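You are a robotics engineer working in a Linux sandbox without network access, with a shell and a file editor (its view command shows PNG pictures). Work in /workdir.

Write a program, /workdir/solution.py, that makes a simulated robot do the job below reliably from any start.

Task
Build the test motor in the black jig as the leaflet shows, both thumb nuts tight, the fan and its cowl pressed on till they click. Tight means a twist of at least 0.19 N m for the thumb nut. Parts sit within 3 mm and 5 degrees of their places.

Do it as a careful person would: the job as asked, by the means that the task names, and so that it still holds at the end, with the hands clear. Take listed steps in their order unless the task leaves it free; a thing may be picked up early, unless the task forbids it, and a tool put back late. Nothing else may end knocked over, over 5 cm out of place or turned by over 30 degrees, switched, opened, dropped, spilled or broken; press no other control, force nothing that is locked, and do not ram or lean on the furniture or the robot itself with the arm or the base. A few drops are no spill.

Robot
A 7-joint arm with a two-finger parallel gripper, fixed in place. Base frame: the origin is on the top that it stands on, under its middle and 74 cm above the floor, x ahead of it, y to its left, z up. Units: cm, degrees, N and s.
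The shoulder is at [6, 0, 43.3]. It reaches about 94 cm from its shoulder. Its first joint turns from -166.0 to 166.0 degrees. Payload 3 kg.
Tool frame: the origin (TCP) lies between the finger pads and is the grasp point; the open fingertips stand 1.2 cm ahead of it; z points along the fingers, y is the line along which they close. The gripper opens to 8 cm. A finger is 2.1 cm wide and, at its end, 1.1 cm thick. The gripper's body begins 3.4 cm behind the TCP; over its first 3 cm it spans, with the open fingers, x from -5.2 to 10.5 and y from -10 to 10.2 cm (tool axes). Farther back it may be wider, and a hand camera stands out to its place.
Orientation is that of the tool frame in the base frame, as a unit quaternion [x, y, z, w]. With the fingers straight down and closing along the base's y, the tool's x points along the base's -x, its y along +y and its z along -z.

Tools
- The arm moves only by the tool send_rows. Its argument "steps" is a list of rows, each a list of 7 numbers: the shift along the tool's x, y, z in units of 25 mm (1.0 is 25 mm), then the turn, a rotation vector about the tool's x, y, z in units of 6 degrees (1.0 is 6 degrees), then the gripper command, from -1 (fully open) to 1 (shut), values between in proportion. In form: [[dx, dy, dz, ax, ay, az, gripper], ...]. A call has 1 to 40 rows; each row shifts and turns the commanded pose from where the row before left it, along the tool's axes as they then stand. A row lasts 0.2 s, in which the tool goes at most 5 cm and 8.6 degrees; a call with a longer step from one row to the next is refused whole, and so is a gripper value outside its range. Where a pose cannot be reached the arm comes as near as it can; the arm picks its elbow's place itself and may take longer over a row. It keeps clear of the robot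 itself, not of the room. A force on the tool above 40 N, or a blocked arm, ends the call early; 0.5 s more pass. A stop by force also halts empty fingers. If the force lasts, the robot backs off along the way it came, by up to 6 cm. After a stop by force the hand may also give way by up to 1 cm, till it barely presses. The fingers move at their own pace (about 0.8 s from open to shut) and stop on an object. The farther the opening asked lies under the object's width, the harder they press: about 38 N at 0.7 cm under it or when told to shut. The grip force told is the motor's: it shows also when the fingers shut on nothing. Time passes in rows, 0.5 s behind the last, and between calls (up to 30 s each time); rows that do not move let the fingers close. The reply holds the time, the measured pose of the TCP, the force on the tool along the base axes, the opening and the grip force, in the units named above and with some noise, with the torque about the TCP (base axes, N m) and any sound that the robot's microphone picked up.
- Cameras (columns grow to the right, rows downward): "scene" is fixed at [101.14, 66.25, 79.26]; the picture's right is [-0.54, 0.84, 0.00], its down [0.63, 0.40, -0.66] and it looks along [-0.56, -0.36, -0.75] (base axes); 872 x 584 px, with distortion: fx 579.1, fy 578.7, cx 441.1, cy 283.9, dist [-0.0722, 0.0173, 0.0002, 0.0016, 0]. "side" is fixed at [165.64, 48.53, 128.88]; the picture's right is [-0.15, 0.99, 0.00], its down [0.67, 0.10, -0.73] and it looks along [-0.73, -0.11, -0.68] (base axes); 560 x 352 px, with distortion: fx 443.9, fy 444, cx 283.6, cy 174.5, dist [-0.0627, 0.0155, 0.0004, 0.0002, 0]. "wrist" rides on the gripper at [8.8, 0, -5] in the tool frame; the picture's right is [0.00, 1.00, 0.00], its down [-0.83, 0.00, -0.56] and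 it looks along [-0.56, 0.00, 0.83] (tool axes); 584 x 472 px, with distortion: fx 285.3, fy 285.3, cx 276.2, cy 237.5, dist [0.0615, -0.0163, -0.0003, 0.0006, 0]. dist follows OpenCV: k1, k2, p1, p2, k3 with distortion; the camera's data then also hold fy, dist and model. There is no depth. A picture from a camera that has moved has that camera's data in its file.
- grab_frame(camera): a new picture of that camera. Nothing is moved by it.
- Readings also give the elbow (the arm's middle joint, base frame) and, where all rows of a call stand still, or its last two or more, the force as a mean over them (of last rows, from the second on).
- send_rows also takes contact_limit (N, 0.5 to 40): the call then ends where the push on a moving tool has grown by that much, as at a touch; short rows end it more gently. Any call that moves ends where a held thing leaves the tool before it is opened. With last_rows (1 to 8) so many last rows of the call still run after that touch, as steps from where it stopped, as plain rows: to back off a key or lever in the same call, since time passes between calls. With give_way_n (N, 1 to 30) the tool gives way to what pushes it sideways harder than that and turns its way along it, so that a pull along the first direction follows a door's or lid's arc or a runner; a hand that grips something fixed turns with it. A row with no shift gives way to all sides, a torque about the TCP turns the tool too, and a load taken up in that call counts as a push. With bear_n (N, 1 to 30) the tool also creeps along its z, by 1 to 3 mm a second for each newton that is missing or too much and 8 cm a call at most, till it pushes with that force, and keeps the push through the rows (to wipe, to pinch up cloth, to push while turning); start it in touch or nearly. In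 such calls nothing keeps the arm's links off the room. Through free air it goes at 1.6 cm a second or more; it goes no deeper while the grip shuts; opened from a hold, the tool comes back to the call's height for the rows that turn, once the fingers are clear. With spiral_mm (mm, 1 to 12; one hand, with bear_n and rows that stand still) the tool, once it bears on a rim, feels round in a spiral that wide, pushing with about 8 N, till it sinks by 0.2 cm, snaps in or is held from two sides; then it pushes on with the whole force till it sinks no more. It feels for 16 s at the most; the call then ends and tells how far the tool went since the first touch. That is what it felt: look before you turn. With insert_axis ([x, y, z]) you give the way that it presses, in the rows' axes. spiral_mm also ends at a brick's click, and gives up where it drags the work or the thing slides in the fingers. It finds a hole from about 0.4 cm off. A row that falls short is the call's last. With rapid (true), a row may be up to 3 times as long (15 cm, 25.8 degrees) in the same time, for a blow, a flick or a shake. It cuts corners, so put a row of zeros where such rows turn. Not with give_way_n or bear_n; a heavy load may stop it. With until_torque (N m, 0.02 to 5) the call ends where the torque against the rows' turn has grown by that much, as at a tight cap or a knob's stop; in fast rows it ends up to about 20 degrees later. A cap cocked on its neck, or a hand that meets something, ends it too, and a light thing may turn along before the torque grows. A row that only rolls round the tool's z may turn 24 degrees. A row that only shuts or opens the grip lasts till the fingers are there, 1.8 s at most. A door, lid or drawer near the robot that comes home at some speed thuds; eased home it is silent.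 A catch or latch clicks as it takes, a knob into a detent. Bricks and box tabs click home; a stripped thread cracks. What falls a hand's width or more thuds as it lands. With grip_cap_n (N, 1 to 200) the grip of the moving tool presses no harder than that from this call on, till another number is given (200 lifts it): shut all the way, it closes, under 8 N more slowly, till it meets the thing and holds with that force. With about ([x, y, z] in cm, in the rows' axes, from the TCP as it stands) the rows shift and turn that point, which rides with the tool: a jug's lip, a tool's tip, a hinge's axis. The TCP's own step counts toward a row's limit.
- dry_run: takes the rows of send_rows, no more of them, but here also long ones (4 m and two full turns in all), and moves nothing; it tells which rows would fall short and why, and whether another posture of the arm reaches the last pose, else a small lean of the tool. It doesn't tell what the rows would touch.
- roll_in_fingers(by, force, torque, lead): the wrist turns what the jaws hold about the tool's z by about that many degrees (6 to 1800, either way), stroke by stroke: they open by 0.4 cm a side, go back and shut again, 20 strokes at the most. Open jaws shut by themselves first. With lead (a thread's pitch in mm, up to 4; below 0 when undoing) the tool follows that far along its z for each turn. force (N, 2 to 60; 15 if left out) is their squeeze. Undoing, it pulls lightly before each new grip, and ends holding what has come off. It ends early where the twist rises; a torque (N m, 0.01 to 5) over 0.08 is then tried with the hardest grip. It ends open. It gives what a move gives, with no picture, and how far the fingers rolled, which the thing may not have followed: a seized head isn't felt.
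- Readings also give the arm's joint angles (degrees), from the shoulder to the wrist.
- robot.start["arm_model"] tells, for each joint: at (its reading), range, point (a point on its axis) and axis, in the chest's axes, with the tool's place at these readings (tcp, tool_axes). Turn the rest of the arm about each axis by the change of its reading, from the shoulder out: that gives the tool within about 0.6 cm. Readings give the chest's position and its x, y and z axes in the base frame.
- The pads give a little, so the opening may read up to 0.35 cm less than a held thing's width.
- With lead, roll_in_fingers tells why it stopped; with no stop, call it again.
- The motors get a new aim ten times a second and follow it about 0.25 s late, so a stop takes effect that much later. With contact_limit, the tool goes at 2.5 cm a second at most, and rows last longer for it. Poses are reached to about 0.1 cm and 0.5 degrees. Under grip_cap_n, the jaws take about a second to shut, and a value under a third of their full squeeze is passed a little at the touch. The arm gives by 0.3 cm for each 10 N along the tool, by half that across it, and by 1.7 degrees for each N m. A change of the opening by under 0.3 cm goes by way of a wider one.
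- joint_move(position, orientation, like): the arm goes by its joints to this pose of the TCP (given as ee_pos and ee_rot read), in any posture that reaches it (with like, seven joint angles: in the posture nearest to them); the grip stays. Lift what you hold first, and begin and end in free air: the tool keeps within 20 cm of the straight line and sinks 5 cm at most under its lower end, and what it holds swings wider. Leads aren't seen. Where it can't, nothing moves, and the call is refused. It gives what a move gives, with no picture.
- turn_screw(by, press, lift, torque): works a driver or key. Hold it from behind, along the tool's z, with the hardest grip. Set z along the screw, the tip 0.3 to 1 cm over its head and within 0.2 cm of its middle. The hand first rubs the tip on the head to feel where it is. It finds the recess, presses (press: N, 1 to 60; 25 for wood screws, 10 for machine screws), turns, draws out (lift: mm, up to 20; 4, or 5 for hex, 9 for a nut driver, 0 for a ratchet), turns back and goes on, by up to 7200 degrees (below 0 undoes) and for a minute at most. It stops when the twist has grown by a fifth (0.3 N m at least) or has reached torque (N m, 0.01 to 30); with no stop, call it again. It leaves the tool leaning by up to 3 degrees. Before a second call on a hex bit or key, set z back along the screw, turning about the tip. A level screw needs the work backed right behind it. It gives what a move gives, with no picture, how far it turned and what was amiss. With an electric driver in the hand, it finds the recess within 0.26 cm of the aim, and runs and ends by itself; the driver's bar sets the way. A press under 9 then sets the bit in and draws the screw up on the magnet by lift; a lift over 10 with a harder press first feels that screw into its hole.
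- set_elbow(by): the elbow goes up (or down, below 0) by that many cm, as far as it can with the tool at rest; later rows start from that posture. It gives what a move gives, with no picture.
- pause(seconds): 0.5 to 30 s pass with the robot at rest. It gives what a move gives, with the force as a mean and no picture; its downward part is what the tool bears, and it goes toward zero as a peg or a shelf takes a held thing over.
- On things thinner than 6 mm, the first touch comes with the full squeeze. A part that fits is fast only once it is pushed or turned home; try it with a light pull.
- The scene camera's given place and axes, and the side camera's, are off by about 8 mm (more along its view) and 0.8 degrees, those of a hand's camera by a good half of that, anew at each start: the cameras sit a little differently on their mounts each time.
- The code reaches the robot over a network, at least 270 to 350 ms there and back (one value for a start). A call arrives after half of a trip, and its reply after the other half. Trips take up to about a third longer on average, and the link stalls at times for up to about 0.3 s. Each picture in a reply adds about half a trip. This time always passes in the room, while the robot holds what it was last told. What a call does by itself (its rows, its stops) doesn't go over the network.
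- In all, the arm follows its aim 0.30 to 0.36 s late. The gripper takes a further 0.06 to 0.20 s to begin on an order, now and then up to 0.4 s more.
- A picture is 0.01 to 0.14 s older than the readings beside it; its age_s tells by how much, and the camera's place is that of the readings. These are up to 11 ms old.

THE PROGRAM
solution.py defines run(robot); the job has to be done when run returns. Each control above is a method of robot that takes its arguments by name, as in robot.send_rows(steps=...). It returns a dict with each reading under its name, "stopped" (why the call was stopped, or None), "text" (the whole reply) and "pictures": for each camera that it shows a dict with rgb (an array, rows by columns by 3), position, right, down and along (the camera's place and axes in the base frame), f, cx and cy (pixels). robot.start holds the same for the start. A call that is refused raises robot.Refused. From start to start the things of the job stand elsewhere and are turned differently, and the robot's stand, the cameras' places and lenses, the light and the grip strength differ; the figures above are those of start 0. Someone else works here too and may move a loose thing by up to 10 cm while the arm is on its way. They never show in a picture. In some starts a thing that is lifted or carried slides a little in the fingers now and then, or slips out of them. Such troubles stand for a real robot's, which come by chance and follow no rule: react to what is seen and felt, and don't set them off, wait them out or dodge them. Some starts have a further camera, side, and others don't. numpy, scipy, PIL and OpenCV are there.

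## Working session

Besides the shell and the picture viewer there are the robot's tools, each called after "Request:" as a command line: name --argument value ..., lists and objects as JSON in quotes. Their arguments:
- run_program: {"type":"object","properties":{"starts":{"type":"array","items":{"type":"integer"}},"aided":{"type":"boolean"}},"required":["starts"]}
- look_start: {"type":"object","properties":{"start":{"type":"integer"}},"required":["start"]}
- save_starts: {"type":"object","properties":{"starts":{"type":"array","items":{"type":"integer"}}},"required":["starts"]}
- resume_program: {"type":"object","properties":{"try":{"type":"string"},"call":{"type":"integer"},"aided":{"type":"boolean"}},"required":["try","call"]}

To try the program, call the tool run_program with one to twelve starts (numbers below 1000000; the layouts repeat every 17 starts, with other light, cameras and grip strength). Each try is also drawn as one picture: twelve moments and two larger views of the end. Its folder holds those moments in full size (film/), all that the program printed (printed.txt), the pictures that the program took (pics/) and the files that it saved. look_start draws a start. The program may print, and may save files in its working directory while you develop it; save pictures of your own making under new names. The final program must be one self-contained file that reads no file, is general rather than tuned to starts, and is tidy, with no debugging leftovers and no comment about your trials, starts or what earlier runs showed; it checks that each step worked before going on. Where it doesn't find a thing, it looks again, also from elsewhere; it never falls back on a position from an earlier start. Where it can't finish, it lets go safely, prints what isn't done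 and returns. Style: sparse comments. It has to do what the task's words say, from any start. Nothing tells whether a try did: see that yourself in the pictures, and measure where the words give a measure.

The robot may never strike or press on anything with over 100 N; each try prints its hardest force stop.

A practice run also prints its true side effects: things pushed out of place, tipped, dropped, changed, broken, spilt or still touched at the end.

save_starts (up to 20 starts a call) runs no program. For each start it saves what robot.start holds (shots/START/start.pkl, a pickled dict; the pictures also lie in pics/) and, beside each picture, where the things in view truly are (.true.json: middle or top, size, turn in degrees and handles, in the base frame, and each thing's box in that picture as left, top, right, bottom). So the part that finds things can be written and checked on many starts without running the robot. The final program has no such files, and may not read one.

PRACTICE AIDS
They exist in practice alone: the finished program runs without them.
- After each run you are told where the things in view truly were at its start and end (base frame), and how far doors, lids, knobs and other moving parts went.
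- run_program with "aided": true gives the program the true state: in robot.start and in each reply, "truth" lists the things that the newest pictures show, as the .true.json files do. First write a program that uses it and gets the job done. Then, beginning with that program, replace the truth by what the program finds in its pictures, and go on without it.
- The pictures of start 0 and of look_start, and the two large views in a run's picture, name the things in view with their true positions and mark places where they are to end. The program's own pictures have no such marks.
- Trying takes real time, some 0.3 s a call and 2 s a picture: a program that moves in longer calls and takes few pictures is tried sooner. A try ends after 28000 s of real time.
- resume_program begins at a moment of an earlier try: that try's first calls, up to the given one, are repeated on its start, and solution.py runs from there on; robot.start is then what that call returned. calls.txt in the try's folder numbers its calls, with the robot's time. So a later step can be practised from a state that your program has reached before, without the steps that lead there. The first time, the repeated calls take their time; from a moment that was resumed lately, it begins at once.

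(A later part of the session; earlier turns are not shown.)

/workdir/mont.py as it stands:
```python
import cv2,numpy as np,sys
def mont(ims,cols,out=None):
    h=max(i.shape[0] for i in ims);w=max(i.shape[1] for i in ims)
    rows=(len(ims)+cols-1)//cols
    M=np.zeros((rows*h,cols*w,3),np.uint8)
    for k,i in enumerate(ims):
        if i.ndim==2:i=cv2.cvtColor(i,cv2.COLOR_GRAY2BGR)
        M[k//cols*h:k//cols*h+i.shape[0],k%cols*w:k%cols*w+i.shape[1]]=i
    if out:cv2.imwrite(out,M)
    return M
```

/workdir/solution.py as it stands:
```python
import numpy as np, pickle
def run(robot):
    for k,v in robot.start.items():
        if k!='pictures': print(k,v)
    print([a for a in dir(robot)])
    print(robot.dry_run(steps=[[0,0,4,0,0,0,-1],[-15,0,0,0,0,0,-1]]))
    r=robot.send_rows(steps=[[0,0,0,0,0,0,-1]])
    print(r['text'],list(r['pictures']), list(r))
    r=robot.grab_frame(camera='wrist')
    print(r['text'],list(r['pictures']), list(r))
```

```bash
cd /workdir; cat > lib0.py <<'E'
import numpy as np, pickle, cv2
from scipy.spatial.transform import Rotation as Rot
A=np.array
def unit(v):
    v=A(v,float);return v/np.linalg.norm(v)
def down(yaw,tilt=0,roll=0):
    return (Rot.from_euler('z',yaw,degrees=True)*Rot.from_euler('y',180-tilt,degrees=True)*Rot.from_euler('z',roll,degrees=True)).as_matrix()
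CAMP=A([8.8,0,-5.]);CAMR=A([[0,1,0],[-.8266,0,-.5628],[-.5628,0,.8266]]).T
class Arm:
    def __init__(s,robot):
        s.r=robot;s.g=-1;s.up(robot.start);s.n=0
    def up(s,d):
        s.d=d;s.p=A(d['ee_pos']);s.R=Rot.from_quat(d['ee_rot']).as_matrix();s.q=A(d['joint angles']);return d
    def rows(s,p,R,v=4.,w=8.,p0=None,R0=None):
        p0=s.p if p0 is None else p0;R0=s.R if R0 is None else R0
        rv=Rot.from_matrix(R0.T@R).as_rotvec(degrees=True)
        n=int(max(1,np.ceil(np.linalg.norm(p-p0)/v),np.ceil(np.linalg.norm(rv)/w)))
        out=[]
        for i in range(n):
            Ri=R0@Rot.from_rotvec(rv*i/n,degrees=True).as_matrix()
            out.append([*map(float,Ri.T@(p-p0)/n/2.5),*map(float,rv/n/6),s.g])
        return out
    def go(s,p,R=None,v=4.,w=8.,still=0,**k):
        R=s.R if R is None else R
        rows=s.rows(A(p,float),R,v,w)+[[0]*6+[s.g]]*still
        while rows:
            d=s.up(s.r.send_rows(steps=rows[:40],**k));rows=rows[40:]
            if d['stopped']:print('STOP',d['stopped']);break
        return d
    def grip(s,w,**k):
        s.g=float(np.clip(1-w/4,-1,1));return s.up(s.r.send_rows(steps=[[0]*6+[s.g]],**k))
    def snap(s,name=None,cam='wrist'):
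        d=s.r.grab_frame(camera=cam);p=d['pictures'][cam]
        if name: pickle.dump(dict(pic=p,p=s.p,R=s.R,truth=d.get('truth'),w=s.d['grip_width']),open(name+'.pkl','wb'))
        return p
def campose(pos,along,up=(0,0,1)):
    z=unit(along);x=unit(np.cross(z,up));y=np.cross(z,x)
    R=np.c_[x,y,z]@CAMR.T
    return A(pos)-R@CAMP,R
E
cat > main0.py <<'E'
def run(robot):
    a=Arm(robot)
    T={t['name']:t for t in robot.start['truth']}
    L=T['leaflet'];c=A(L['centre']);y=np.radians(L['yaw'])
    u=A([np.cos(y),np.sin(y),0]);n=A([np.sin(y),-np.cos(y),0])
    foot=A([c[0],c[1],0])+n*9.65
    up=A([0,0,1])*.892-n*.452
    N=n*.892+A([0,0,.452])
    a.go([45,5,42])
    k=0
    for v,us in((22,(-13,0,13)),(14,(13,0,-13)),(6,(-13,0,13))):
        for uu in us:
            tgt=foot+up*v+u*uu
            dirn=unit(N+A([0,0,.5 if v>10 else .9]))
            pos=tgt+dirn*(15 if v>10 else 18)
            p,R=campose(pos,-dirn,up=(0,0,-1))
            print(p,R[:,2])
            try:
                d=a.up(robot.joint_move(position=list(p),orientation=list(Rot.from_matrix(R).as_quat()))) if k==0 else a.go(p,R,v=2,contact_limit=8)
            except robot.Refused as e: print(e);continue
            print(a.p,a.q,d['stopped'])
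            a.snap(f'leaf{k}');k+=1
E
python3 - <<'E'
import sys;sys.path.insert(0,'/workdir')
from lib0 import *
c=A([65.7,4.8,13.3]);y=np.radians(-138)
u=A([np.cos(y),np.sin(y),0]);n=A([np.sin(y),-np.cos(y),0]);foot=A([c[0],c[1],0])+n*9.65
up=A([0,0,1])*.892-n*.452
N=n*.892+A([0,0,.452])
for upv in ((0,0,1),(0,0,-1)):
  for v in (22,6):
    dirn=unit(N+A([0,0,.5 if v>10 else .9]));pos=foot+up*v+dirn*15
    p,R=campose(pos,-dirn,upv);print(upv,pos,p,R[:,2],R[:,0],(p-foot)@N)
E
```

```text
(0, 0, 1) [59.03408288 12.20325098 30.56992611] [61.01306493 10.00536875 20.89035424] [ 0.65298332 -0.72521144 -0.21838625] [ 0.14612892 -0.16229261  0.97586825] 7.082667103585238
(0, 0, 1) [55.53017247 16.09473773 17.87250333] [56.38711052 15.1430116   7.8325311 ] [ 0.61893356 -0.68739536 -0.38002666] [ 0.25428747 -0.28241485  0.92498169] 7.347266337942485
(0, 0, -1) [59.03408288 12.20325098 30.56992611] [65.36863287  5.16802048 26.98939877] [ 0.10337128 -0.11480544 -0.98800075] [-0.66110154  0.73422765 -0.15448596] 4.033144843214703
(0, 0, -1) [55.53017247 16.09473773 17.87250333] [61.3692292   9.60980825 12.74490411] [-0.00974045  0.01081787 -0.99989974] [-0.66906352  0.74307032  0.01455688] 2.926130633018012
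```

```bash
cd /workdir; sed -i 's/dirn=unit(N+A(\[0,0,.5 if v>10 else .9\]))/dirn=unit(N+A([0,0,.0 if v>10 else .2]))/; s/(15 if v>10 else 18)/16/' main0.py; cat lib0.py main0.py > solution.py
```

```text
(no output)
```

Request:
run_program --starts '[4]' --aided true

```text
start 4: the program ran to its end; ended at 55 s after 19 calls; force stops 0; side effects: none; picture: runs/003_start4/film.png
truly, at the start (base frame, cm): front end shield middle [49.8, 16.0, 4.7], turned -25.0 degrees; ball bearing middle [27.2, 33.1, 0.6], turned 134.0 degrees; wound stator middle [36.5, 43.6, 2.5], turned -175.0 degrees; motor rotor middle [21.0, -15.9, 5.7], turned -41.0 degrees; ball bearing middle [44.8, 32.5, 0.6], turned 153.0 degrees; housing ring middle [47.4, 47.0, 3.1], turned 57.0 degrees; rear end shield middle [30.5, -7.3, 0.8], turned -158.0 degrees; thumb nut middle [32.9, 13.3, 1.5], turned -3.0 degrees; thumb nut middle [39.8, 20.5, 1.5], turned 173.0 degrees; cooling fan middle [17.4, 9.2, 1.0], turned 137.0 degrees; fan cowl middle [39.2, 10.1, 1.5], turned -52.0 degrees; magnifying glass middle [38.2, -18.4, 0.9], turned -150.0 degrees; leaflet middle [65.7, 4.8, 13.3], turned -138.0 degrees
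truly, at the end (base frame, cm): front end shield middle [49.8, 16.0, 4.7], turned -25.0 degrees; ball bearing middle [27.2, 33.1, 0.6], turned 134.0 degrees; wound stator middle [36.5, 43.6, 2.5], turned -175.0 degrees; motor rotor middle [21.0, -15.9, 5.7], turned -41.0 degrees; ball bearing middle [44.8, 32.5, 0.6], turned 153.0 degrees; housing ring middle [47.4, 47.0, 3.1], turned 57.0 degrees; rear end shield middle [30.5, -7.3, 0.8], turned -158.0 degrees; thumb nut middle [32.9, 13.3, 1.5], turned -3.0 degrees; thumb nut middle [39.8, 20.5, 1.5], turned 173.0 degrees; cooling fan middle [17.4, 9.2, 1.0], turned 137.0 degrees; fan cowl middle [39.2, 10.1, 1.5], turned -52.0 degrees; leaflet middle [65.7, 4.8, 13.3], turned -138.0 degrees; magnifying glass middle [38.2, -18.4, 0.9], turned -150.0 degrees
[72.77956462 16.36554208 26.72779574] [ 0.32315618 -0.35890129 -0.87565481]
[72.8  16.42 26.83] [ 45.   35.2 -30.7 104.4 -17.1  34.7  82.1] None
[63.11868189  7.6668442  26.72779574] [ 0.32315618 -0.35890129 -0.87565481]
[63.07  7.63 26.55] [ 53.9  20.6 -44.1 130.6 -29.4  22.6  87.6] None
[53.45779916 -1.03185368 26.72779574] [ 0.32315618 -0.35890129 -0.87565481]
[53.32 -1.   26.7 ] [ 62.3   3.  -63.6 148.1 -62.4  20.6 105.2] None
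[51.03822288  1.65535801 19.59179574] [ 0.32315618 -0.35890129 -0.87565481]
[51.07  1.63 19.63] [ 65.5  22.7 -62.8 150.  -58.1   4.  113.1] None
[60.69910561 10.35405589 19.59179574] [ 0.32315618 -0.35890129 -0.87565481]
[60.61 10.54 19.57] [ 53.5  28.8 -40.1 132.  -32.4  15.7  97.5] None
[70.35998835 19.05275377 19.59179574] [ 0.32315618 -0.35890129 -0.87565481]
[70.64 18.85 19.41] [ 45.2  40.8 -27.7 106.1 -20.4  29.2  90.2] None
[68.74437999 20.84706864 13.03294782] [ 0.22430747 -0.24911868 -0.94214513]
[68.67 20.97 13.24] [ 38.4  45.2 -18.8 104.6 -13.4  26.6  85.3] None
[59.08349725 12.14837075 13.03294782] [ 0.22430747 -0.24911868 -0.94214513]
[59.11 12.14 13.13] [ 41.9  34.2 -26.4 130.7 -18.8  11.2  86.8] None
[49.42261452  3.44967287 13.03294782] [ 0.22430747 -0.24911868 -0.94214513]
[49.38  3.38 13.03] [ 49.5  29.4 -41.1 151.6 -24.2  -4.5  86.2] None
```

```bash
cd /workdir; ls runs/003_start4; cat runs/003_start4/calls.txt | head -8; python3 -c "
from mont import *
import pickle
ims=[pickle.load(open(f'runs/003_start4/leaf{k}.pkl','rb'))['pic']['rgb'][::-1,::-1,::-1].copy() for k in (0,1,2,5,4,3,6,7,8)]
mont(ims,3,'v/a.png')
"
```

```text
calls.txt
film
film.png
leaf0.pkl
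leaf1.pkl
leaf2.pkl
leaf3.pkl
leaf4.pkl
leaf5.pkl
leaf6.pkl
leaf7.pkl
leaf8.pkl
pics
printed.txt
solution.py
1 2.1 s send_rows
2 5.1 s joint_move
3 5.5 s grab_frame
4 11.7 s send_rows
5 12.1 s grab_frame
6 18.5 s send_rows
7 18.8 s grab_frame
8 23.1 s send_rows
```

View /workdir/v/a.png

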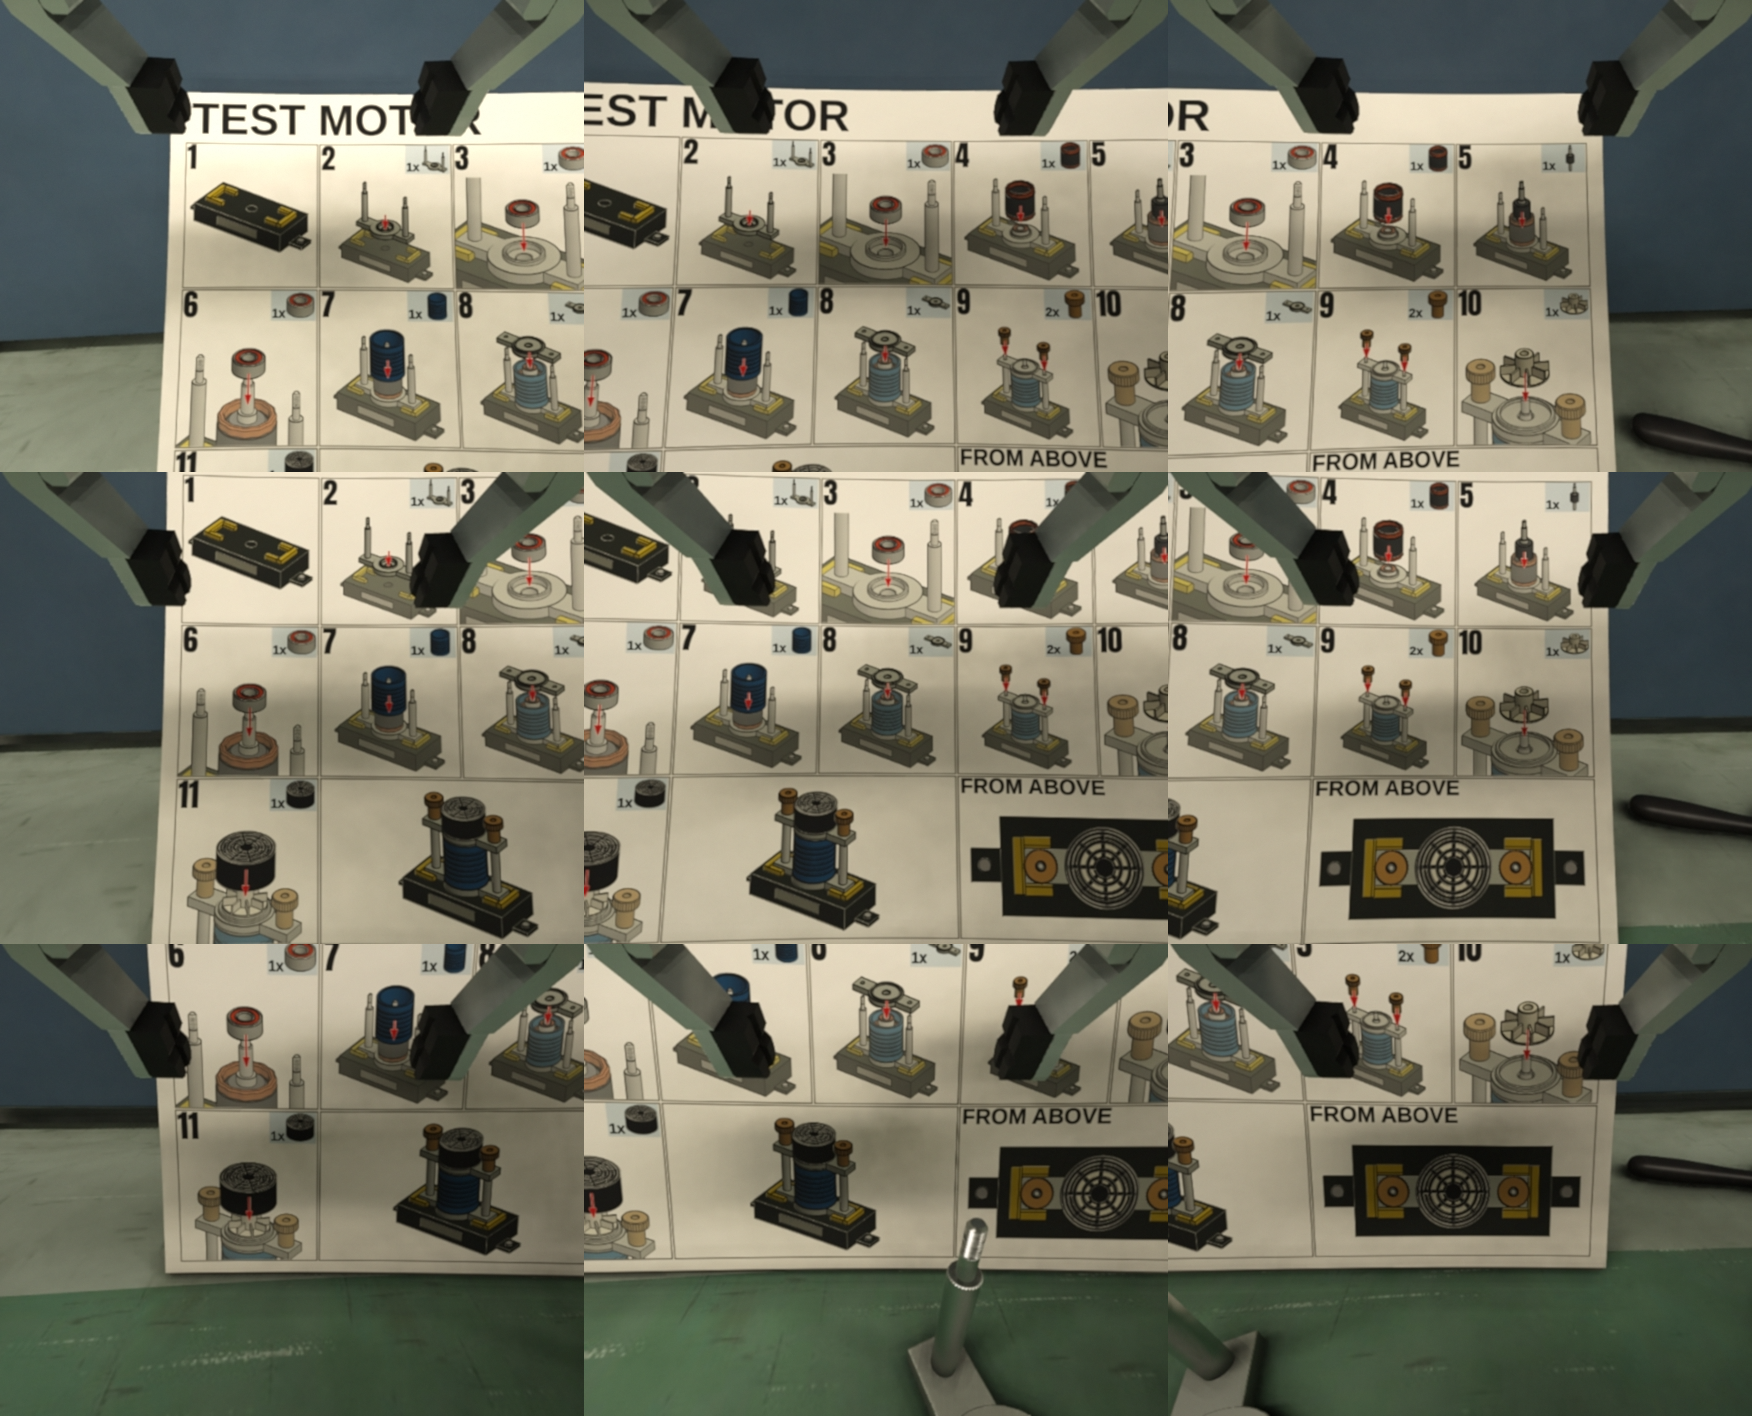

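```bash
cd /workdir; cat > geo.py <<'E'
import numpy as np,cv2,pickle,json
A=np.array
def K(p):return A([[p['f'],0,p['cx']],[0,p['fy'],p['cy']],[0,0,1.]])
def CR(p):return A([p['right'],p['down'],p['along']],float)
def proj(p,X):
    X=np.asarray(X,float);c=(X-p['position'])@CR(p).T
    x,y=c[...,0]/c[...,2],c[...,1]/c[...,2];k1,k2,p1,p2,k3=p['dist'];r=x*x+y*y;d=1+k1*r+k2*r*r
    return np.stack([(x*d+2*p1*x*y+p2*(r+2*x*x))*p['f']+p['cx'],(y*d+p1*(r+2*y*y)+2*p2*x*y)*p['fy']+p['cy']],-1)
def ray(p,uv):
    n=cv2.undistortPoints(A(uv,float).reshape(-1,1,2),K(p),A(p['dist'],float)).reshape(-1,2)
    return np.c_[n,np.ones(len(n))]@CR(p)
def onz(p,uv,z):
    d=ray(p,uv);return p['position']+d*((z-p['position'][2])/d[:,2:])
def ortho(p,x0,x1,y0,y1,z,s):
    X,Y=np.meshgrid(np.arange(x0,x1,1/s),np.arange(y1,y0,-1/s))
    uv=proj(p,np.stack([X,Y,X*0+z],-1)).astype(np.float32)
    return cv2.remap(np.ascontiguousarray(p['rgb'][...,::-1]),uv[...,0],uv[...,1],cv2.INTER_CUBIC)
def start(i):return pickle.load(open(f'/workdir/shots/{i}/start.pkl','rb'))
def truth(i):return json.load(open(f'/workdir/shots/{i}/pics/000_scene.true.json'))['things']
E
python3 - <<'E'
from geo import *;from mont import *
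ims=[]
for i in (4,7,13,10,5,8):
    p=start(i)['pictures']['scene'];im=ortho(p,-35,35,-35,35,10,8)
    for k in range(-30,31,10):
        cv2.line(im,((k+35)*8,0),((k+35)*8,560),(0,255,255) if k else (0,0,255),1);cv2.line(im,(0,(k+35)*8),(560,(k+35)*8),(0,255,255) if k else (0,0,255),1)
    ims.append(cv2.convertScaleAbs(im,alpha=1.6))
mont(ims,3,'v/a.png')
E
cat > main0.py <<'E'
def run(robot):
    a=Arm(robot)
    T=robot.start['truth']
    T=[t for t in T if t['name'] not in('leaflet','magnifying glass')]
    a.go([45,20,30])
    for k,t in enumerate(T):
        c=A(t['centre']);az=np.degrees(np.arctan2(c[1],c[0]-6))
        if np.hypot(c[0]-6,c[1])<30 or k in(4,8):continue
        top=t['foot_top_z'][1]
        R=down(az)
        for j,(tilt,dist) in enumerate(((0,12.5),(-25,13),(30,16))):
            R=down(az,tilt);al=(R@CAMR)[:,2]
            pos=c-al*(dist+top*.6);p=pos-R@CAMP
            p[2]=max(p[2],top+3,4)
            a.go([a.p[0],a.p[1],max(a.p[2],16)]);a.go([p[0],p[1],max(p[2],16)],R);a.go(p,R,v=2,contact_limit=5)
            a.snap(f'p{k}_{j}')
            print(t['name'],a.p,a.q)
E
cat lib0.py main0.py > solution.py
```

```text
(no output)
```

View /workdir/v/a.png

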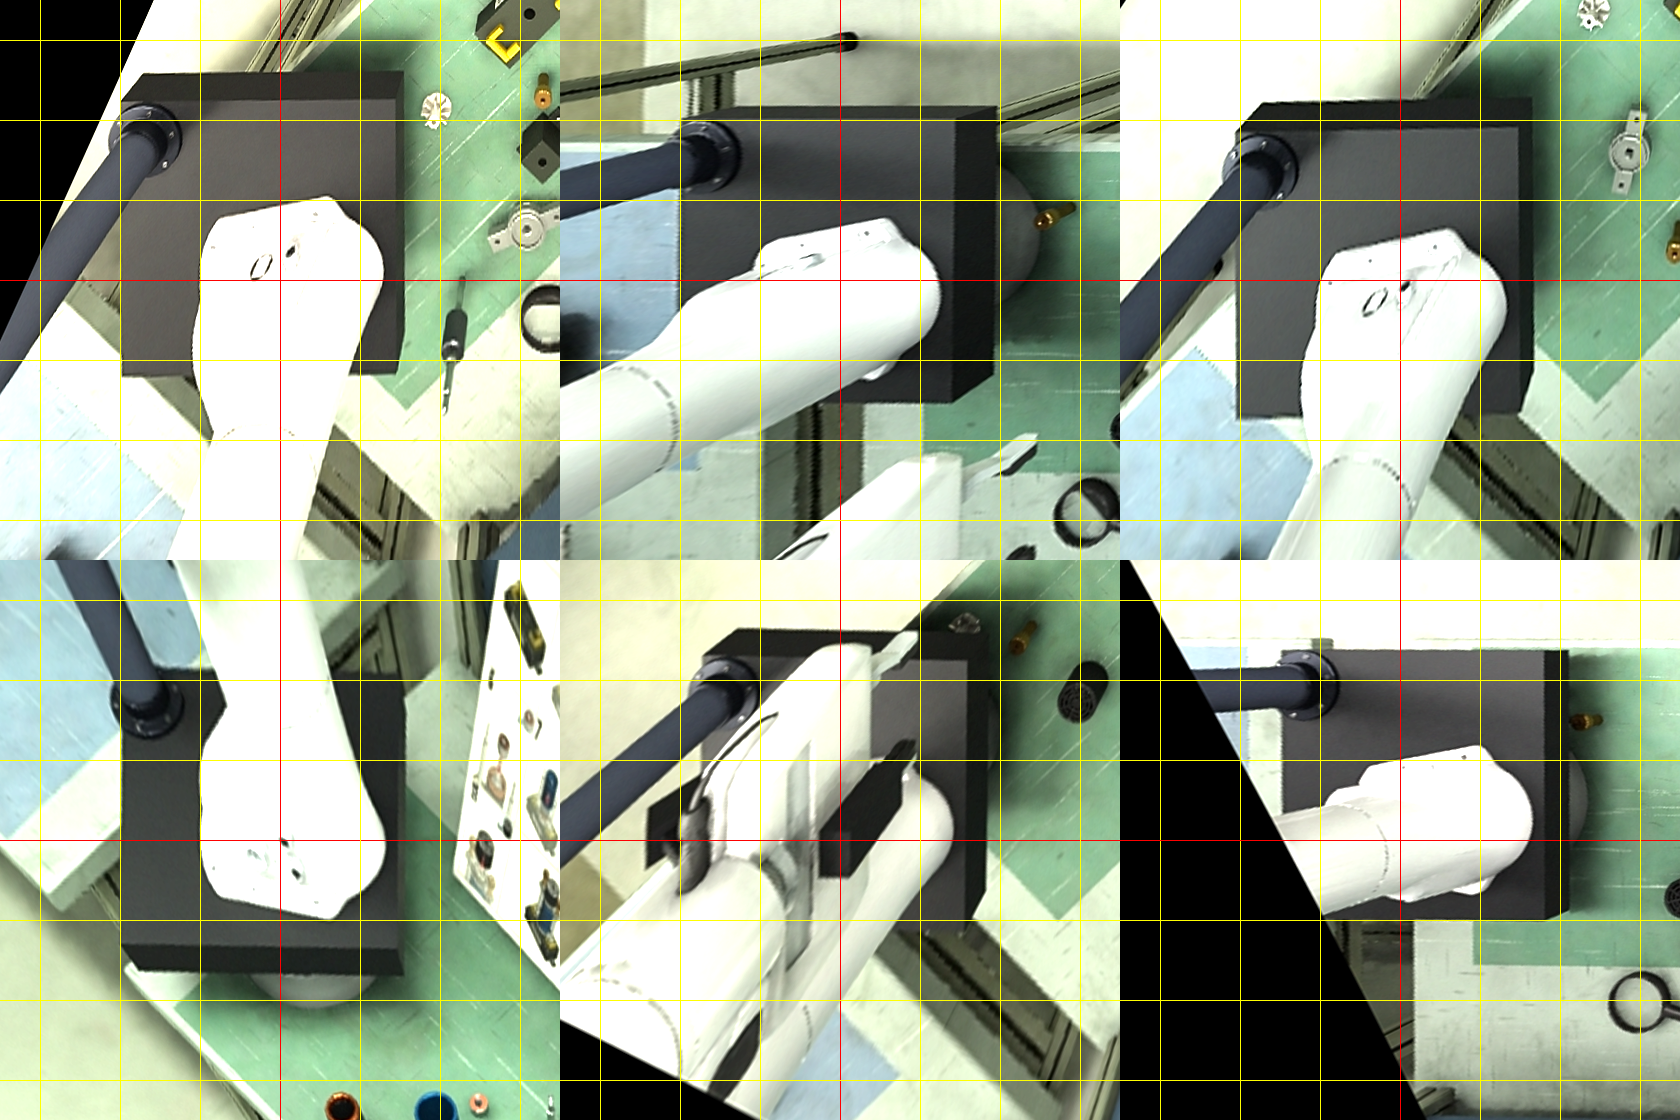

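```bash
cd /workdir; cat > main0.py <<'E'
def run(robot):
    a=Arm(robot)
    T=robot.start['truth']
    T=[t for t in T if t['name'] not in('leaflet','magnifying glass')]
    sc=robot.start['pictures']['scene']
    T.append(dict(name='jig',centre=[40,34,3],foot_top_z=[0,4]))
    a.go([45,20,30])
    for k,t in enumerate(T):
        c=A(t['centre']);az=np.degrees(np.arctan2(c[1],c[0]-6))
        if k in(4,8):continue
        top=t['foot_top_z'][1]
        for j,(tilt,dist) in enumerate(((0,12.5),(-30,13),(22,15))):
            if np.hypot(c[0]-6,c[1])<45 and j==2:continue
            R=down(az,tilt);al=(R@CAMR)[:,2]
            pos=c-al*(dist+top*.6);p=pos-R@CAMP
            p[2]=max(p[2],top+3,5)
            a.go([a.p[0],a.p[1],max(a.p[2],18)]);a.go([p[0],p[1],max(p[2],18)],R);a.go(p,R,v=2,contact_limit=5,still=1)
            a.snap(f'p{k}_{j}')
            print(t['name'],np.round(a.p-p,2),a.q)
E
cat lib0.py main0.py > solution.py; python3 -c "
from geo import *
p=start(15)['pictures']['scene'];print(onz(p,[[433,876-584]],3), onz(p,[[529,871-584]],1))"
```

```text
[[38.39576543 31.03155095  3.        ]] [[29.25245577 45.32009462  1.        ]]
```

Request:
save_starts --starts '[17,22,28,34]'

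```text
shots/17: start.pkl, pics/000_scene.true.json, pics/000_wrist.true.json, pics/000_side.true.json
shots/22: start.pkl, pics/000_scene.true.json, pics/000_wrist.true.json, pics/000_side.true.json
shots/28: start.pkl, pics/000_scene.true.json, pics/000_wrist.true.json, pics/000_side.true.json
shots/34: start.pkl, pics/000_scene.true.json, pics/000_wrist.true.json, pics/000_side.true.json
```

```bash
cd /workdir; python3 -c "
from geo import *
for i in (0,17,34,5,22,11,28):
  print(i,start(i)['ee_pos'],start(i)['pictures']['scene']['position'],start(i)['pictures']['scene']['f'],list(start(i)['pictures']),[t['centre'][:2] for t in truth(i)][:6],start(i)['pictures']['wrist']['f'],start(i)['pictures']['wrist']['rgb'].shape)
"; sed -i 's/\[40,34,3\]/[39,32,3]/' main0.py; cat lib0.py main0.py > solution.py
```

```text
0 [51.13, -0.23, 31.9] [101.14  66.25  79.26] 579.1 ['scene', 'wrist', 'side'] [[32.0, 41.6], [14.6, 2.9], [20.8, 33.5], [44.8, 18.9], [28.1, 24.1], [20.3, 22.2]] 285.3 (472, 584, 3)
17 [48.38, 3.37, 25.89] [122.7   65.9  109.74] 741.9 ['scene', 'wrist', 'side'] [[32.0, 41.6], [14.6, 2.9], [20.8, 33.5], [44.8, 18.9], [28.1, 24.1], [20.3, 22.2]] 285.3 (472, 584, 3)
34 [14.89, 40.33, 34.07] [102.72  62.27  79.73] 584.3 ['scene', 'wrist', 'side'] [[32.0, 41.6], [14.6, 2.9], [20.8, 33.5], [44.8, 18.9], [28.1, 24.1], [20.3, 22.2]] 285.3 (472, 584, 3)
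5 [26.56, 40.67, 30.68] [69.02 91.18 71.23] 666.4 ['scene', 'wrist', 'side'] [[54.2, 25.4], [50.6, 60.1], [63.0, 39.1], [51.0, 12.8], [34.7, 18.9], [56.6, 53.6]] 285.3 (472, 584, 3)
22 [50.47, 24.24, 28.43] [62.27 86.52 79.68] 690.3 ['scene', 'wrist', 'side'] [[54.2, 25.4], [50.6, 60.1], [63.1, 39.1], [51.0, 12.8], [34.7, 18.9], [56.6, 53.6]] 285.3 (472, 584, 3)
11 [9.97, -39.86, 29.18] [138.47 -54.7   93.36] 741.9 ['scene', 'wrist', 'side'] [[43.2, -49.4], [46.2, -40.8], [70.3, -48.9], [28.6, -16.1], [66.5, -36.2], [62.5, -22.4]] 285.3 (472, 584, 3)
28 [45.47, -16.72, 29.03] [ 99.07 -32.89  88.85] 609.8 ['scene', 'wrist', 'side'] [[43.2, -49.4], [46.2, -40.8], [70.3, -48.9], [28.6, -16.1], [66.5, -36.2], [62.5, -22.4]] 285.3 (472, 584, 3)
```

Request:
run_program --starts '[15]' --aided true

```text
start 15: the program ran to its end; ended at 207 s after 105 calls; force stops 0; side effects: none; picture: runs/005_start15/film.png
truly, at the start (base frame, cm): front end shield middle [30.2, 46.6, 4.7], turned 86.0 degrees; ball bearing middle [34.7, 11.0, 0.6], turned 113.0 degrees; wound stator middle [21.1, 39.4, 2.5], turned 100.0 degrees; motor rotor middle [23.1, 29.4, 5.7], turned 141.0 degrees; ball bearing middle [24.4, 23.2, 0.6], turned -169.0 degrees; housing ring middle [39.0, 17.1, 3.1], turned 39.0 degrees; rear end shield middle [65.7, 48.6, 0.8], turned -69.0 degrees; thumb nut middle [39.2, 40.5, 1.5], turned 4.0 degrees; thumb nut middle [55.6, 59.5, 1.5], turned -130.0 degrees; cooling fan middle [49.0, 58.1, 1.0], turned -125.0 degrees; fan cowl middle [39.8, 62.6, 1.5], turned 107.0 degrees
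truly, at the end (base frame, cm): front end shield middle [30.2, 46.6, 4.7], turned 86.0 degrees; ball bearing middle [34.7, 11.0, 0.6], turned 113.0 degrees; wound stator middle [21.1, 39.4, 2.5], turned 100.0 degrees; motor rotor middle [23.1, 29.4, 5.7], turned 141.0 degrees; ball bearing middle [24.4, 23.2, 0.6], turned -169.0 degrees; housing ring middle [39.0, 17.0, 3.1], turned 39.0 degrees; rear end shield middle [65.7, 48.6, 0.8], turned -69.0 degrees; thumb nut middle [39.2, 40.5, 1.5], turned 4.0 degrees; thumb nut middle [55.6, 59.5, 1.5], turned -130.0 degrees; cooling fan middle [49.0, 58.1, 1.0], turned -125.0 degrees; fan cowl middle [39.8, 62.6, 1.5], turned 107.0 degrees; leaflet middle [2.0, 49.7, 13.3], turned 46.0 degrees
front end shield [ 0.23 -0.13 -0.  ] [ 38.4  27.5  20.6 132.9 -24.9  22.9  17.5]
front end shield [0.05 0.27 0.11] [ 43.1  46.1  22.7  95.5 -16.6  72.2  10.5]
front end shield [-0.03 -0.07 -0.16] [ 85.   27.3 -29.4 152.2 -36.  -23.   34.8]
ball bearing [-0.02 -0.17  0.  ] [ 34.5  34.8 -25.2 153.4 -68.4 -15.3  60.4]
STOP stopped in row 7: the force on the tool changed by as much as was asked; the commanded pose now lies on the row's line, as far along as the tool got
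ball bearing [0.13 0.03 1.9 ] [-12.5  35.5  27.7 138.7 -27.5  43.9  19.6]
wound stator [-0.12  0.11  0.16] [ 32.5  30.2  26.3 143.5 -56.   15.6  41.9]
wound stator [0.34 0.24 0.  ] [ 30.9  46.4  37.1 116.5 -31.6  61.3  21.5]
motor rotor [-0.18 -0.04  0.06] [  4.3   5.7  47.5 168.3 -28.9   8.8  20.5]
motor rotor [-0.11 -0.2   0.12] [  8.1  27.2  48.9 137.9 -24.2  58.   18.7]
housing ring [ 0.   -0.04  0.03] [  2.1  21.8  14.1 154.3 -50.1   7.2  37.9]
housing ring [-0.1  -0.09 -0.05] [ -8.7  35.9  33.2 129.4 -24.9  53.9  18. ]
rear end shield [-0.02  0.16  0.15] [ 27.2  82.3  28.   41.9 -32.1  60.8   8.8]
rear end shield [-1.71 -1.44 11.76] [ 31.4  80.7  29.7  26.5 -29.7  81.1   5.4]
rear end shield [ 0.27  0.02 -0.01] [ 20.1  61.6  18.6  87.2 -48.5  15.1  32.2]
thumb nut [ 0.06  0.01 -0.2 ] [ 19.   42.8  26.3 123.1 -45.7  24.4  31.3]
thumb nut [-0.06  0.2  -0.1 ] [ 23.3  59.1  32.4  90.9 -29.8  70.9  17.3]
thumb nut [ 0.08 -0.2  -0.14] [  11.    40.    28.   129.  -125.6   12.1  103.5]
cooling fan [0.11 0.08 0.02] [ 28.9  72.1  36.5  69.4 -45.7  52.5  20. ]
cooling fan [-0.89 -1.18 11.46] [ 43.6  80.6  37.8  27.4 -36.5  92.8   6.7]
cooling fan [0.11 0.11 0.27] [ 31.6  55.3  18.4  98.6 -60.6  11.3  44.2]
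fan cowl [0.08 0.22 0.31] [ 37.   66.6  33.1  76.2 -41.2  49.3  19.8]
fan cowl [-0.55 -1.28  9.71] [ 53.6  80.9  31.8  25.7 -30.6  95.1   5.4]
fan cowl [-0.01  0.12  0.05] [ 37.9  52.9  19.3 102.4 -65.1  10.6  48. ]
jig [ 0.1   0.02 -0.07] [ 10.8  33.1  25.3 137.1 -48.4  18.5  34.9]
jig [-0.16 -0.11 -0.08] [ 10.3  48.5  34.6 109.7 -29.4  63.8  19.6]
jig [ 0.29 -0.03  0.05] [ -30.9   49.4   55.   145.5 -126.3   31.6   87.6]
```

```bash
cd /workdir; python3 - <<'E'
from geo import *;from mont import *
import glob
T=truth(15);T.append(dict(name='jig',centre=[39,32,3],size=[20,20,3]))
ims=[]
for f in sorted(glob.glob('runs/005_start15/p*_*.pkl')):
    k=int(f.split('/p')[-1].split('_')[0]);d=pickle.load(open(f,'rb'));p=d['pic']
    t=T[k];u=proj(p,A(t['centre']));r=max(t['size'])*.75*285/np.linalg.norm(t['centre']-p['position'])
    s=170/r
    M=A([[-s,0,170+s*u[0]],[0,-s,170+s*u[1]]])
    ims.append(cv2.warpAffine(p['rgb'][...,::-1],M,(340,340),flags=cv2.INTER_CUBIC))
mont(ims[:25],5,'v/a.png');print(len(ims))
d=pickle.load(open('runs/005_start15/p11_0.pkl','rb'));e=pickle.load(open('runs/005_start15/p11_1.pkl','rb'));g=pickle.load(open('runs/005_start15/p0_0.pkl','rb'))
mont([x['pic']['rgb'][...,::-1] for x in (d,e,g)],3,'v/b.png')
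E
```

```text
26
```

View /workdir/v/a.png

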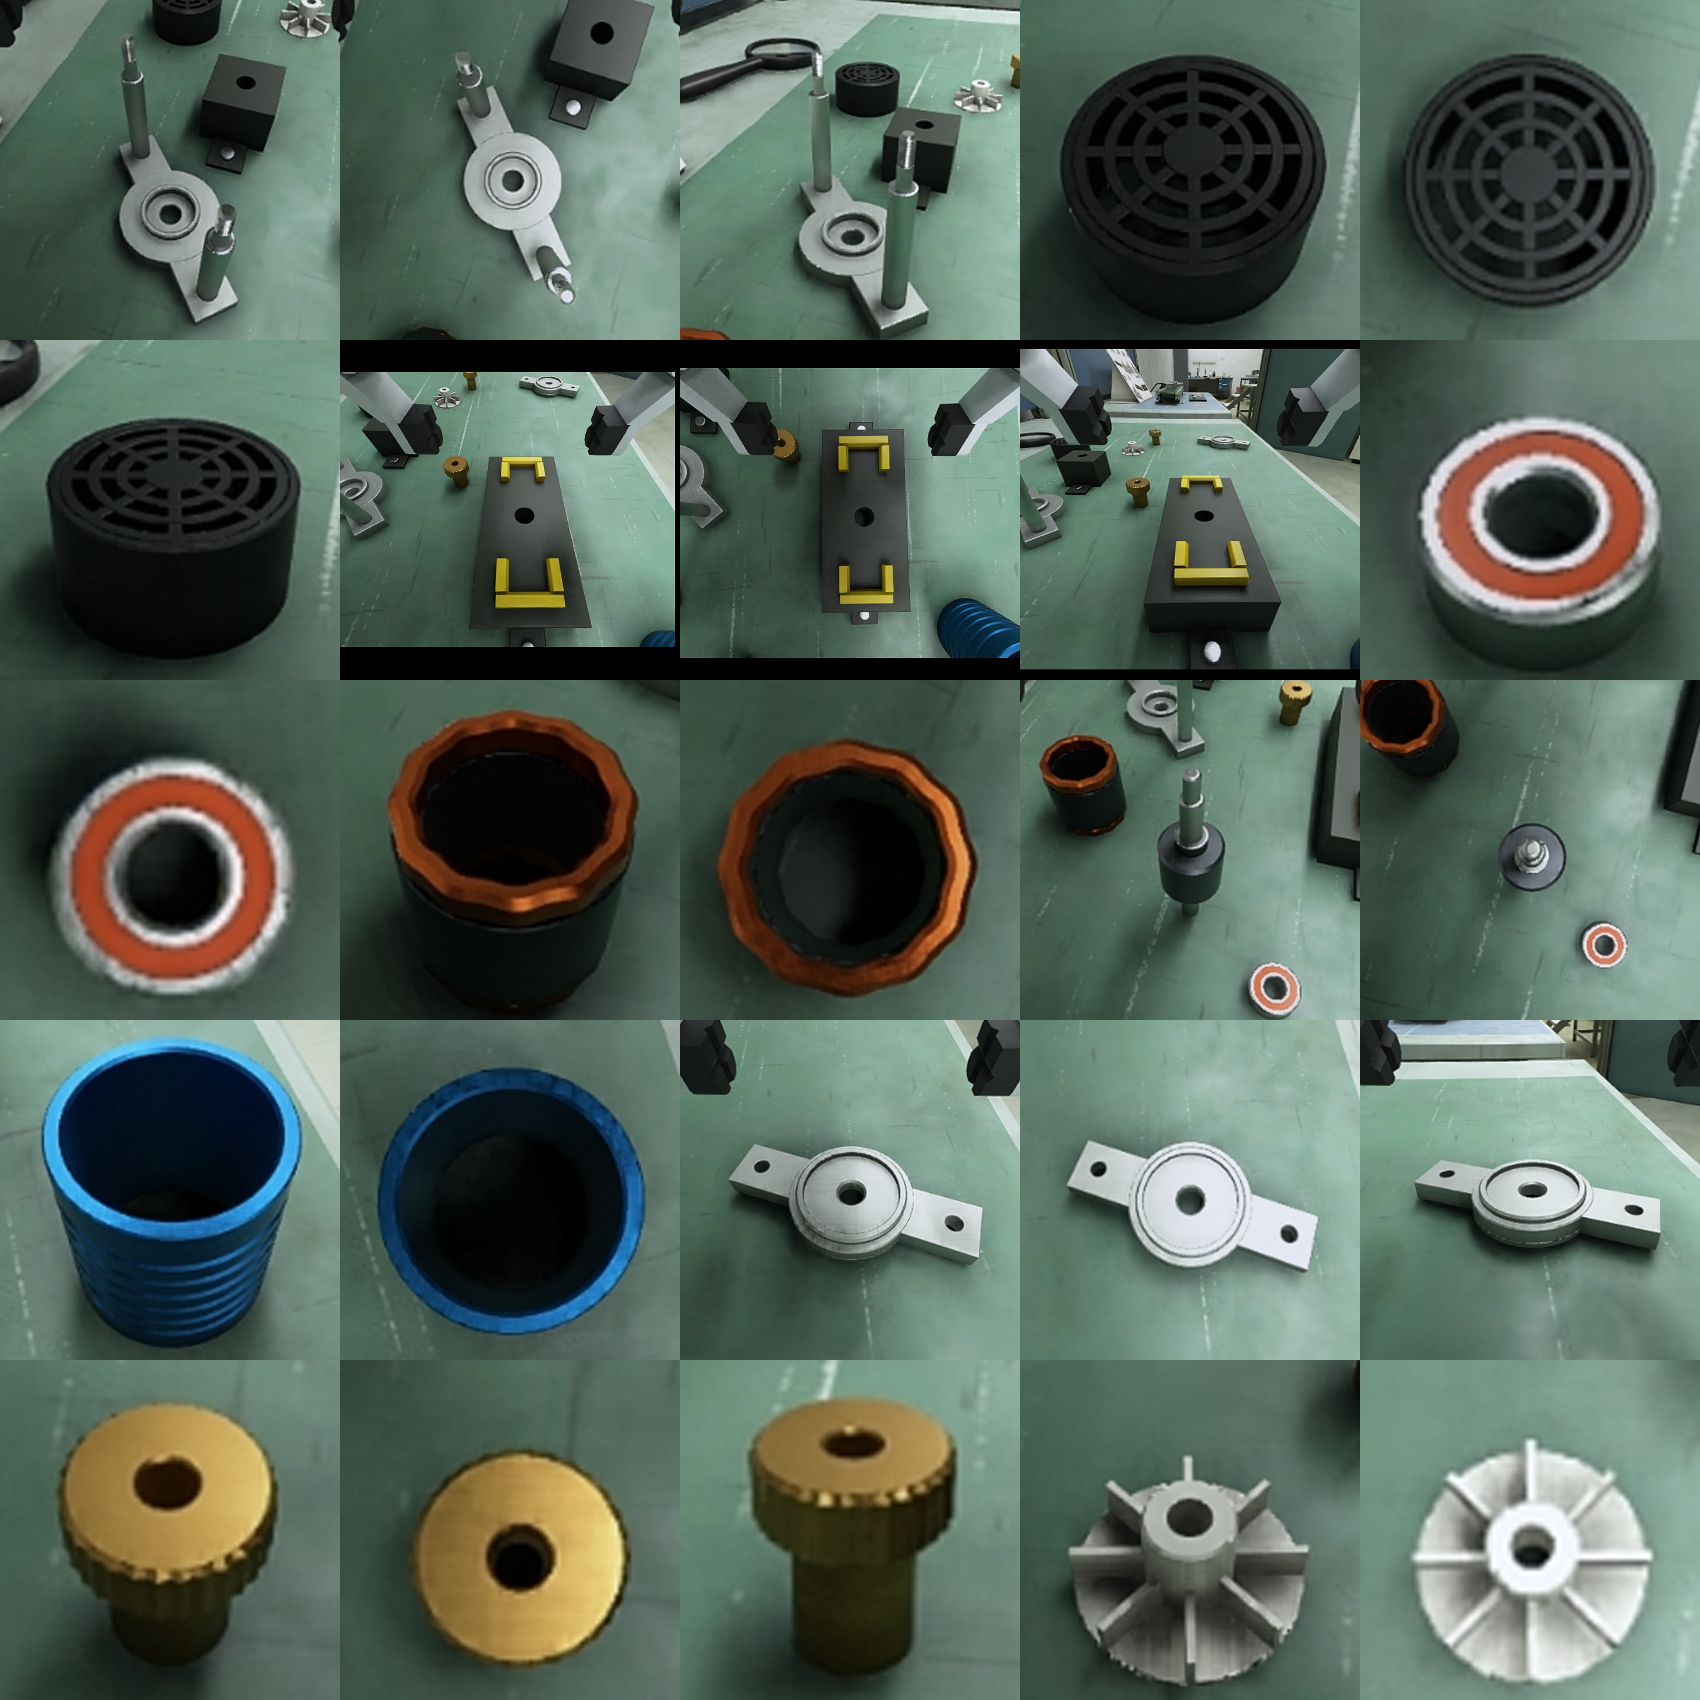

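View /workdir/v/b.png

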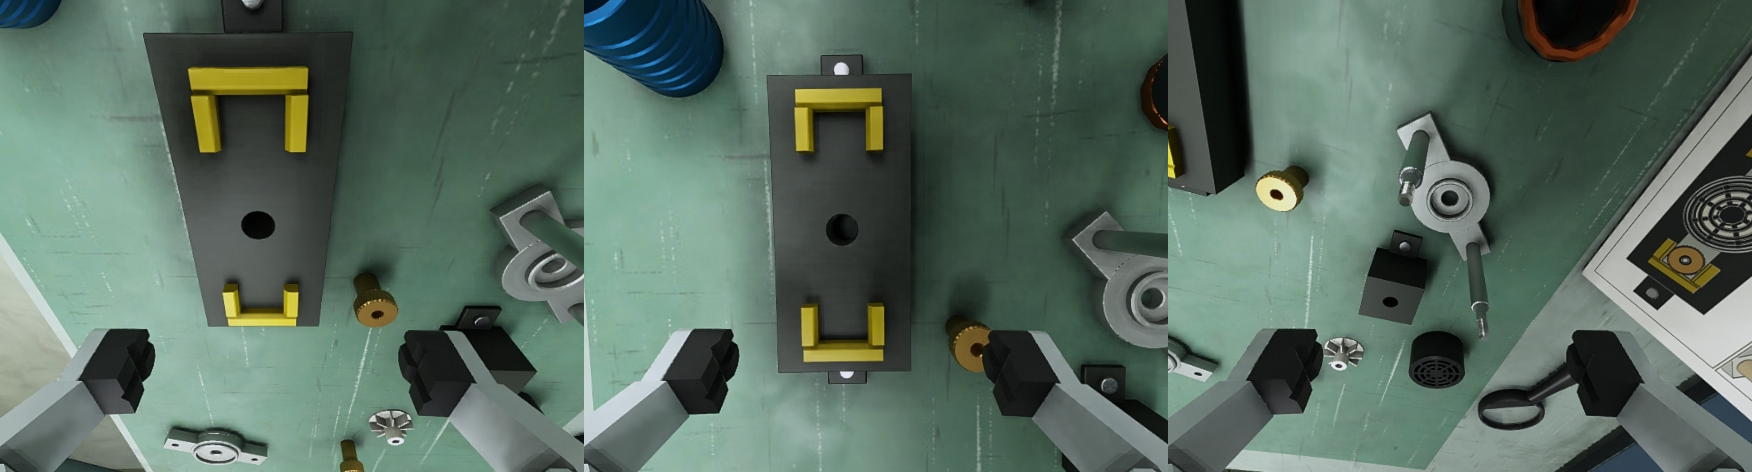

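```bash
cd /workdir; cat > main0.py <<'E'
def err(a,p,R):
    return np.round(a.p-p,2),np.round(Rot.from_matrix(a.R@R.T).as_rotvec(degrees=True),2)
def run(robot):
    a=Arm(robot)
    c=A([38.7,31.5,3]);k=0
    for yaw,tilt,dist in ((43,0,15),(43,-30,15),(100,-10,15),(133,-10,14),(-10,-10,15),(-47,-10,14),(43,15,17),(-47,15,17),(133,15,17)):
        R=down(yaw,tilt);al=(R@CAMR)[:,2];p=c-al*(dist+3)-R@CAMP;p[2]=max(p[2],13)
        a.go(p,R);print('move',*err(a,p,R),a.q)
        if k<3:
            a.up(robot.pause(seconds=.5));print('  pause',*err(a,p,R))
            a.up(robot.pause(seconds=1));print('  pause',*err(a,p,R))
            for i in range(2):a.go(p,R);print('  corr',*err(a,p,R))
        pic=a.snap(f'j{k}');k+=1
        print('   cam',np.round(a.R.T@(pic['position']-a.p),2),np.round(a.R.T@pic['along'],4),pic['age_s'])
    a.go([45,20,25],down(30))
    for k,(p,yaw,tilt) in enumerate((([35,0,18],150,5),([35,0,18],120,25),([27,27,20],170,10),([33,-10,20],120,10))):
        R=down(yaw,tilt)
        t=robot.dry_run(steps=a.rows(A(p,float),R,40,60));print(t['text'])
        a.go(p,R,contact_limit=8);print(a.p,a.q);a.snap(f's{k}')
    a.go([45,20,30],down(30))
    sc=robot.start['pictures']['scene'];print(sc['position'])
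    p=sc['position']+sc['along']*42
    for k,yaw in enumerate((35,125,-55,80)):
        a.go(p,down(yaw,30 if k==0 else 0));print(a.p,a.q);a.snap(f'h{k}','scene')
    a.go(p,down(35,0,0)@Rot.from_euler('x',0).as_matrix())
    R=down(35,55,90);a.go(p+[0,0,-3],R);print(a.p,a.q);a.snap('h4','scene')
    R=down(35,100,0);a.go(p+[0,0,-3],R);print(a.p,a.q);a.snap('h5','scene')
    for w in (8,5.6,2.6,0):
        a.grip(w);print(w,a.d['grip_width']);a.snap(f'f{w}')
E
cat lib0.py main0.py > solution.py
```

```text
(no output)
```

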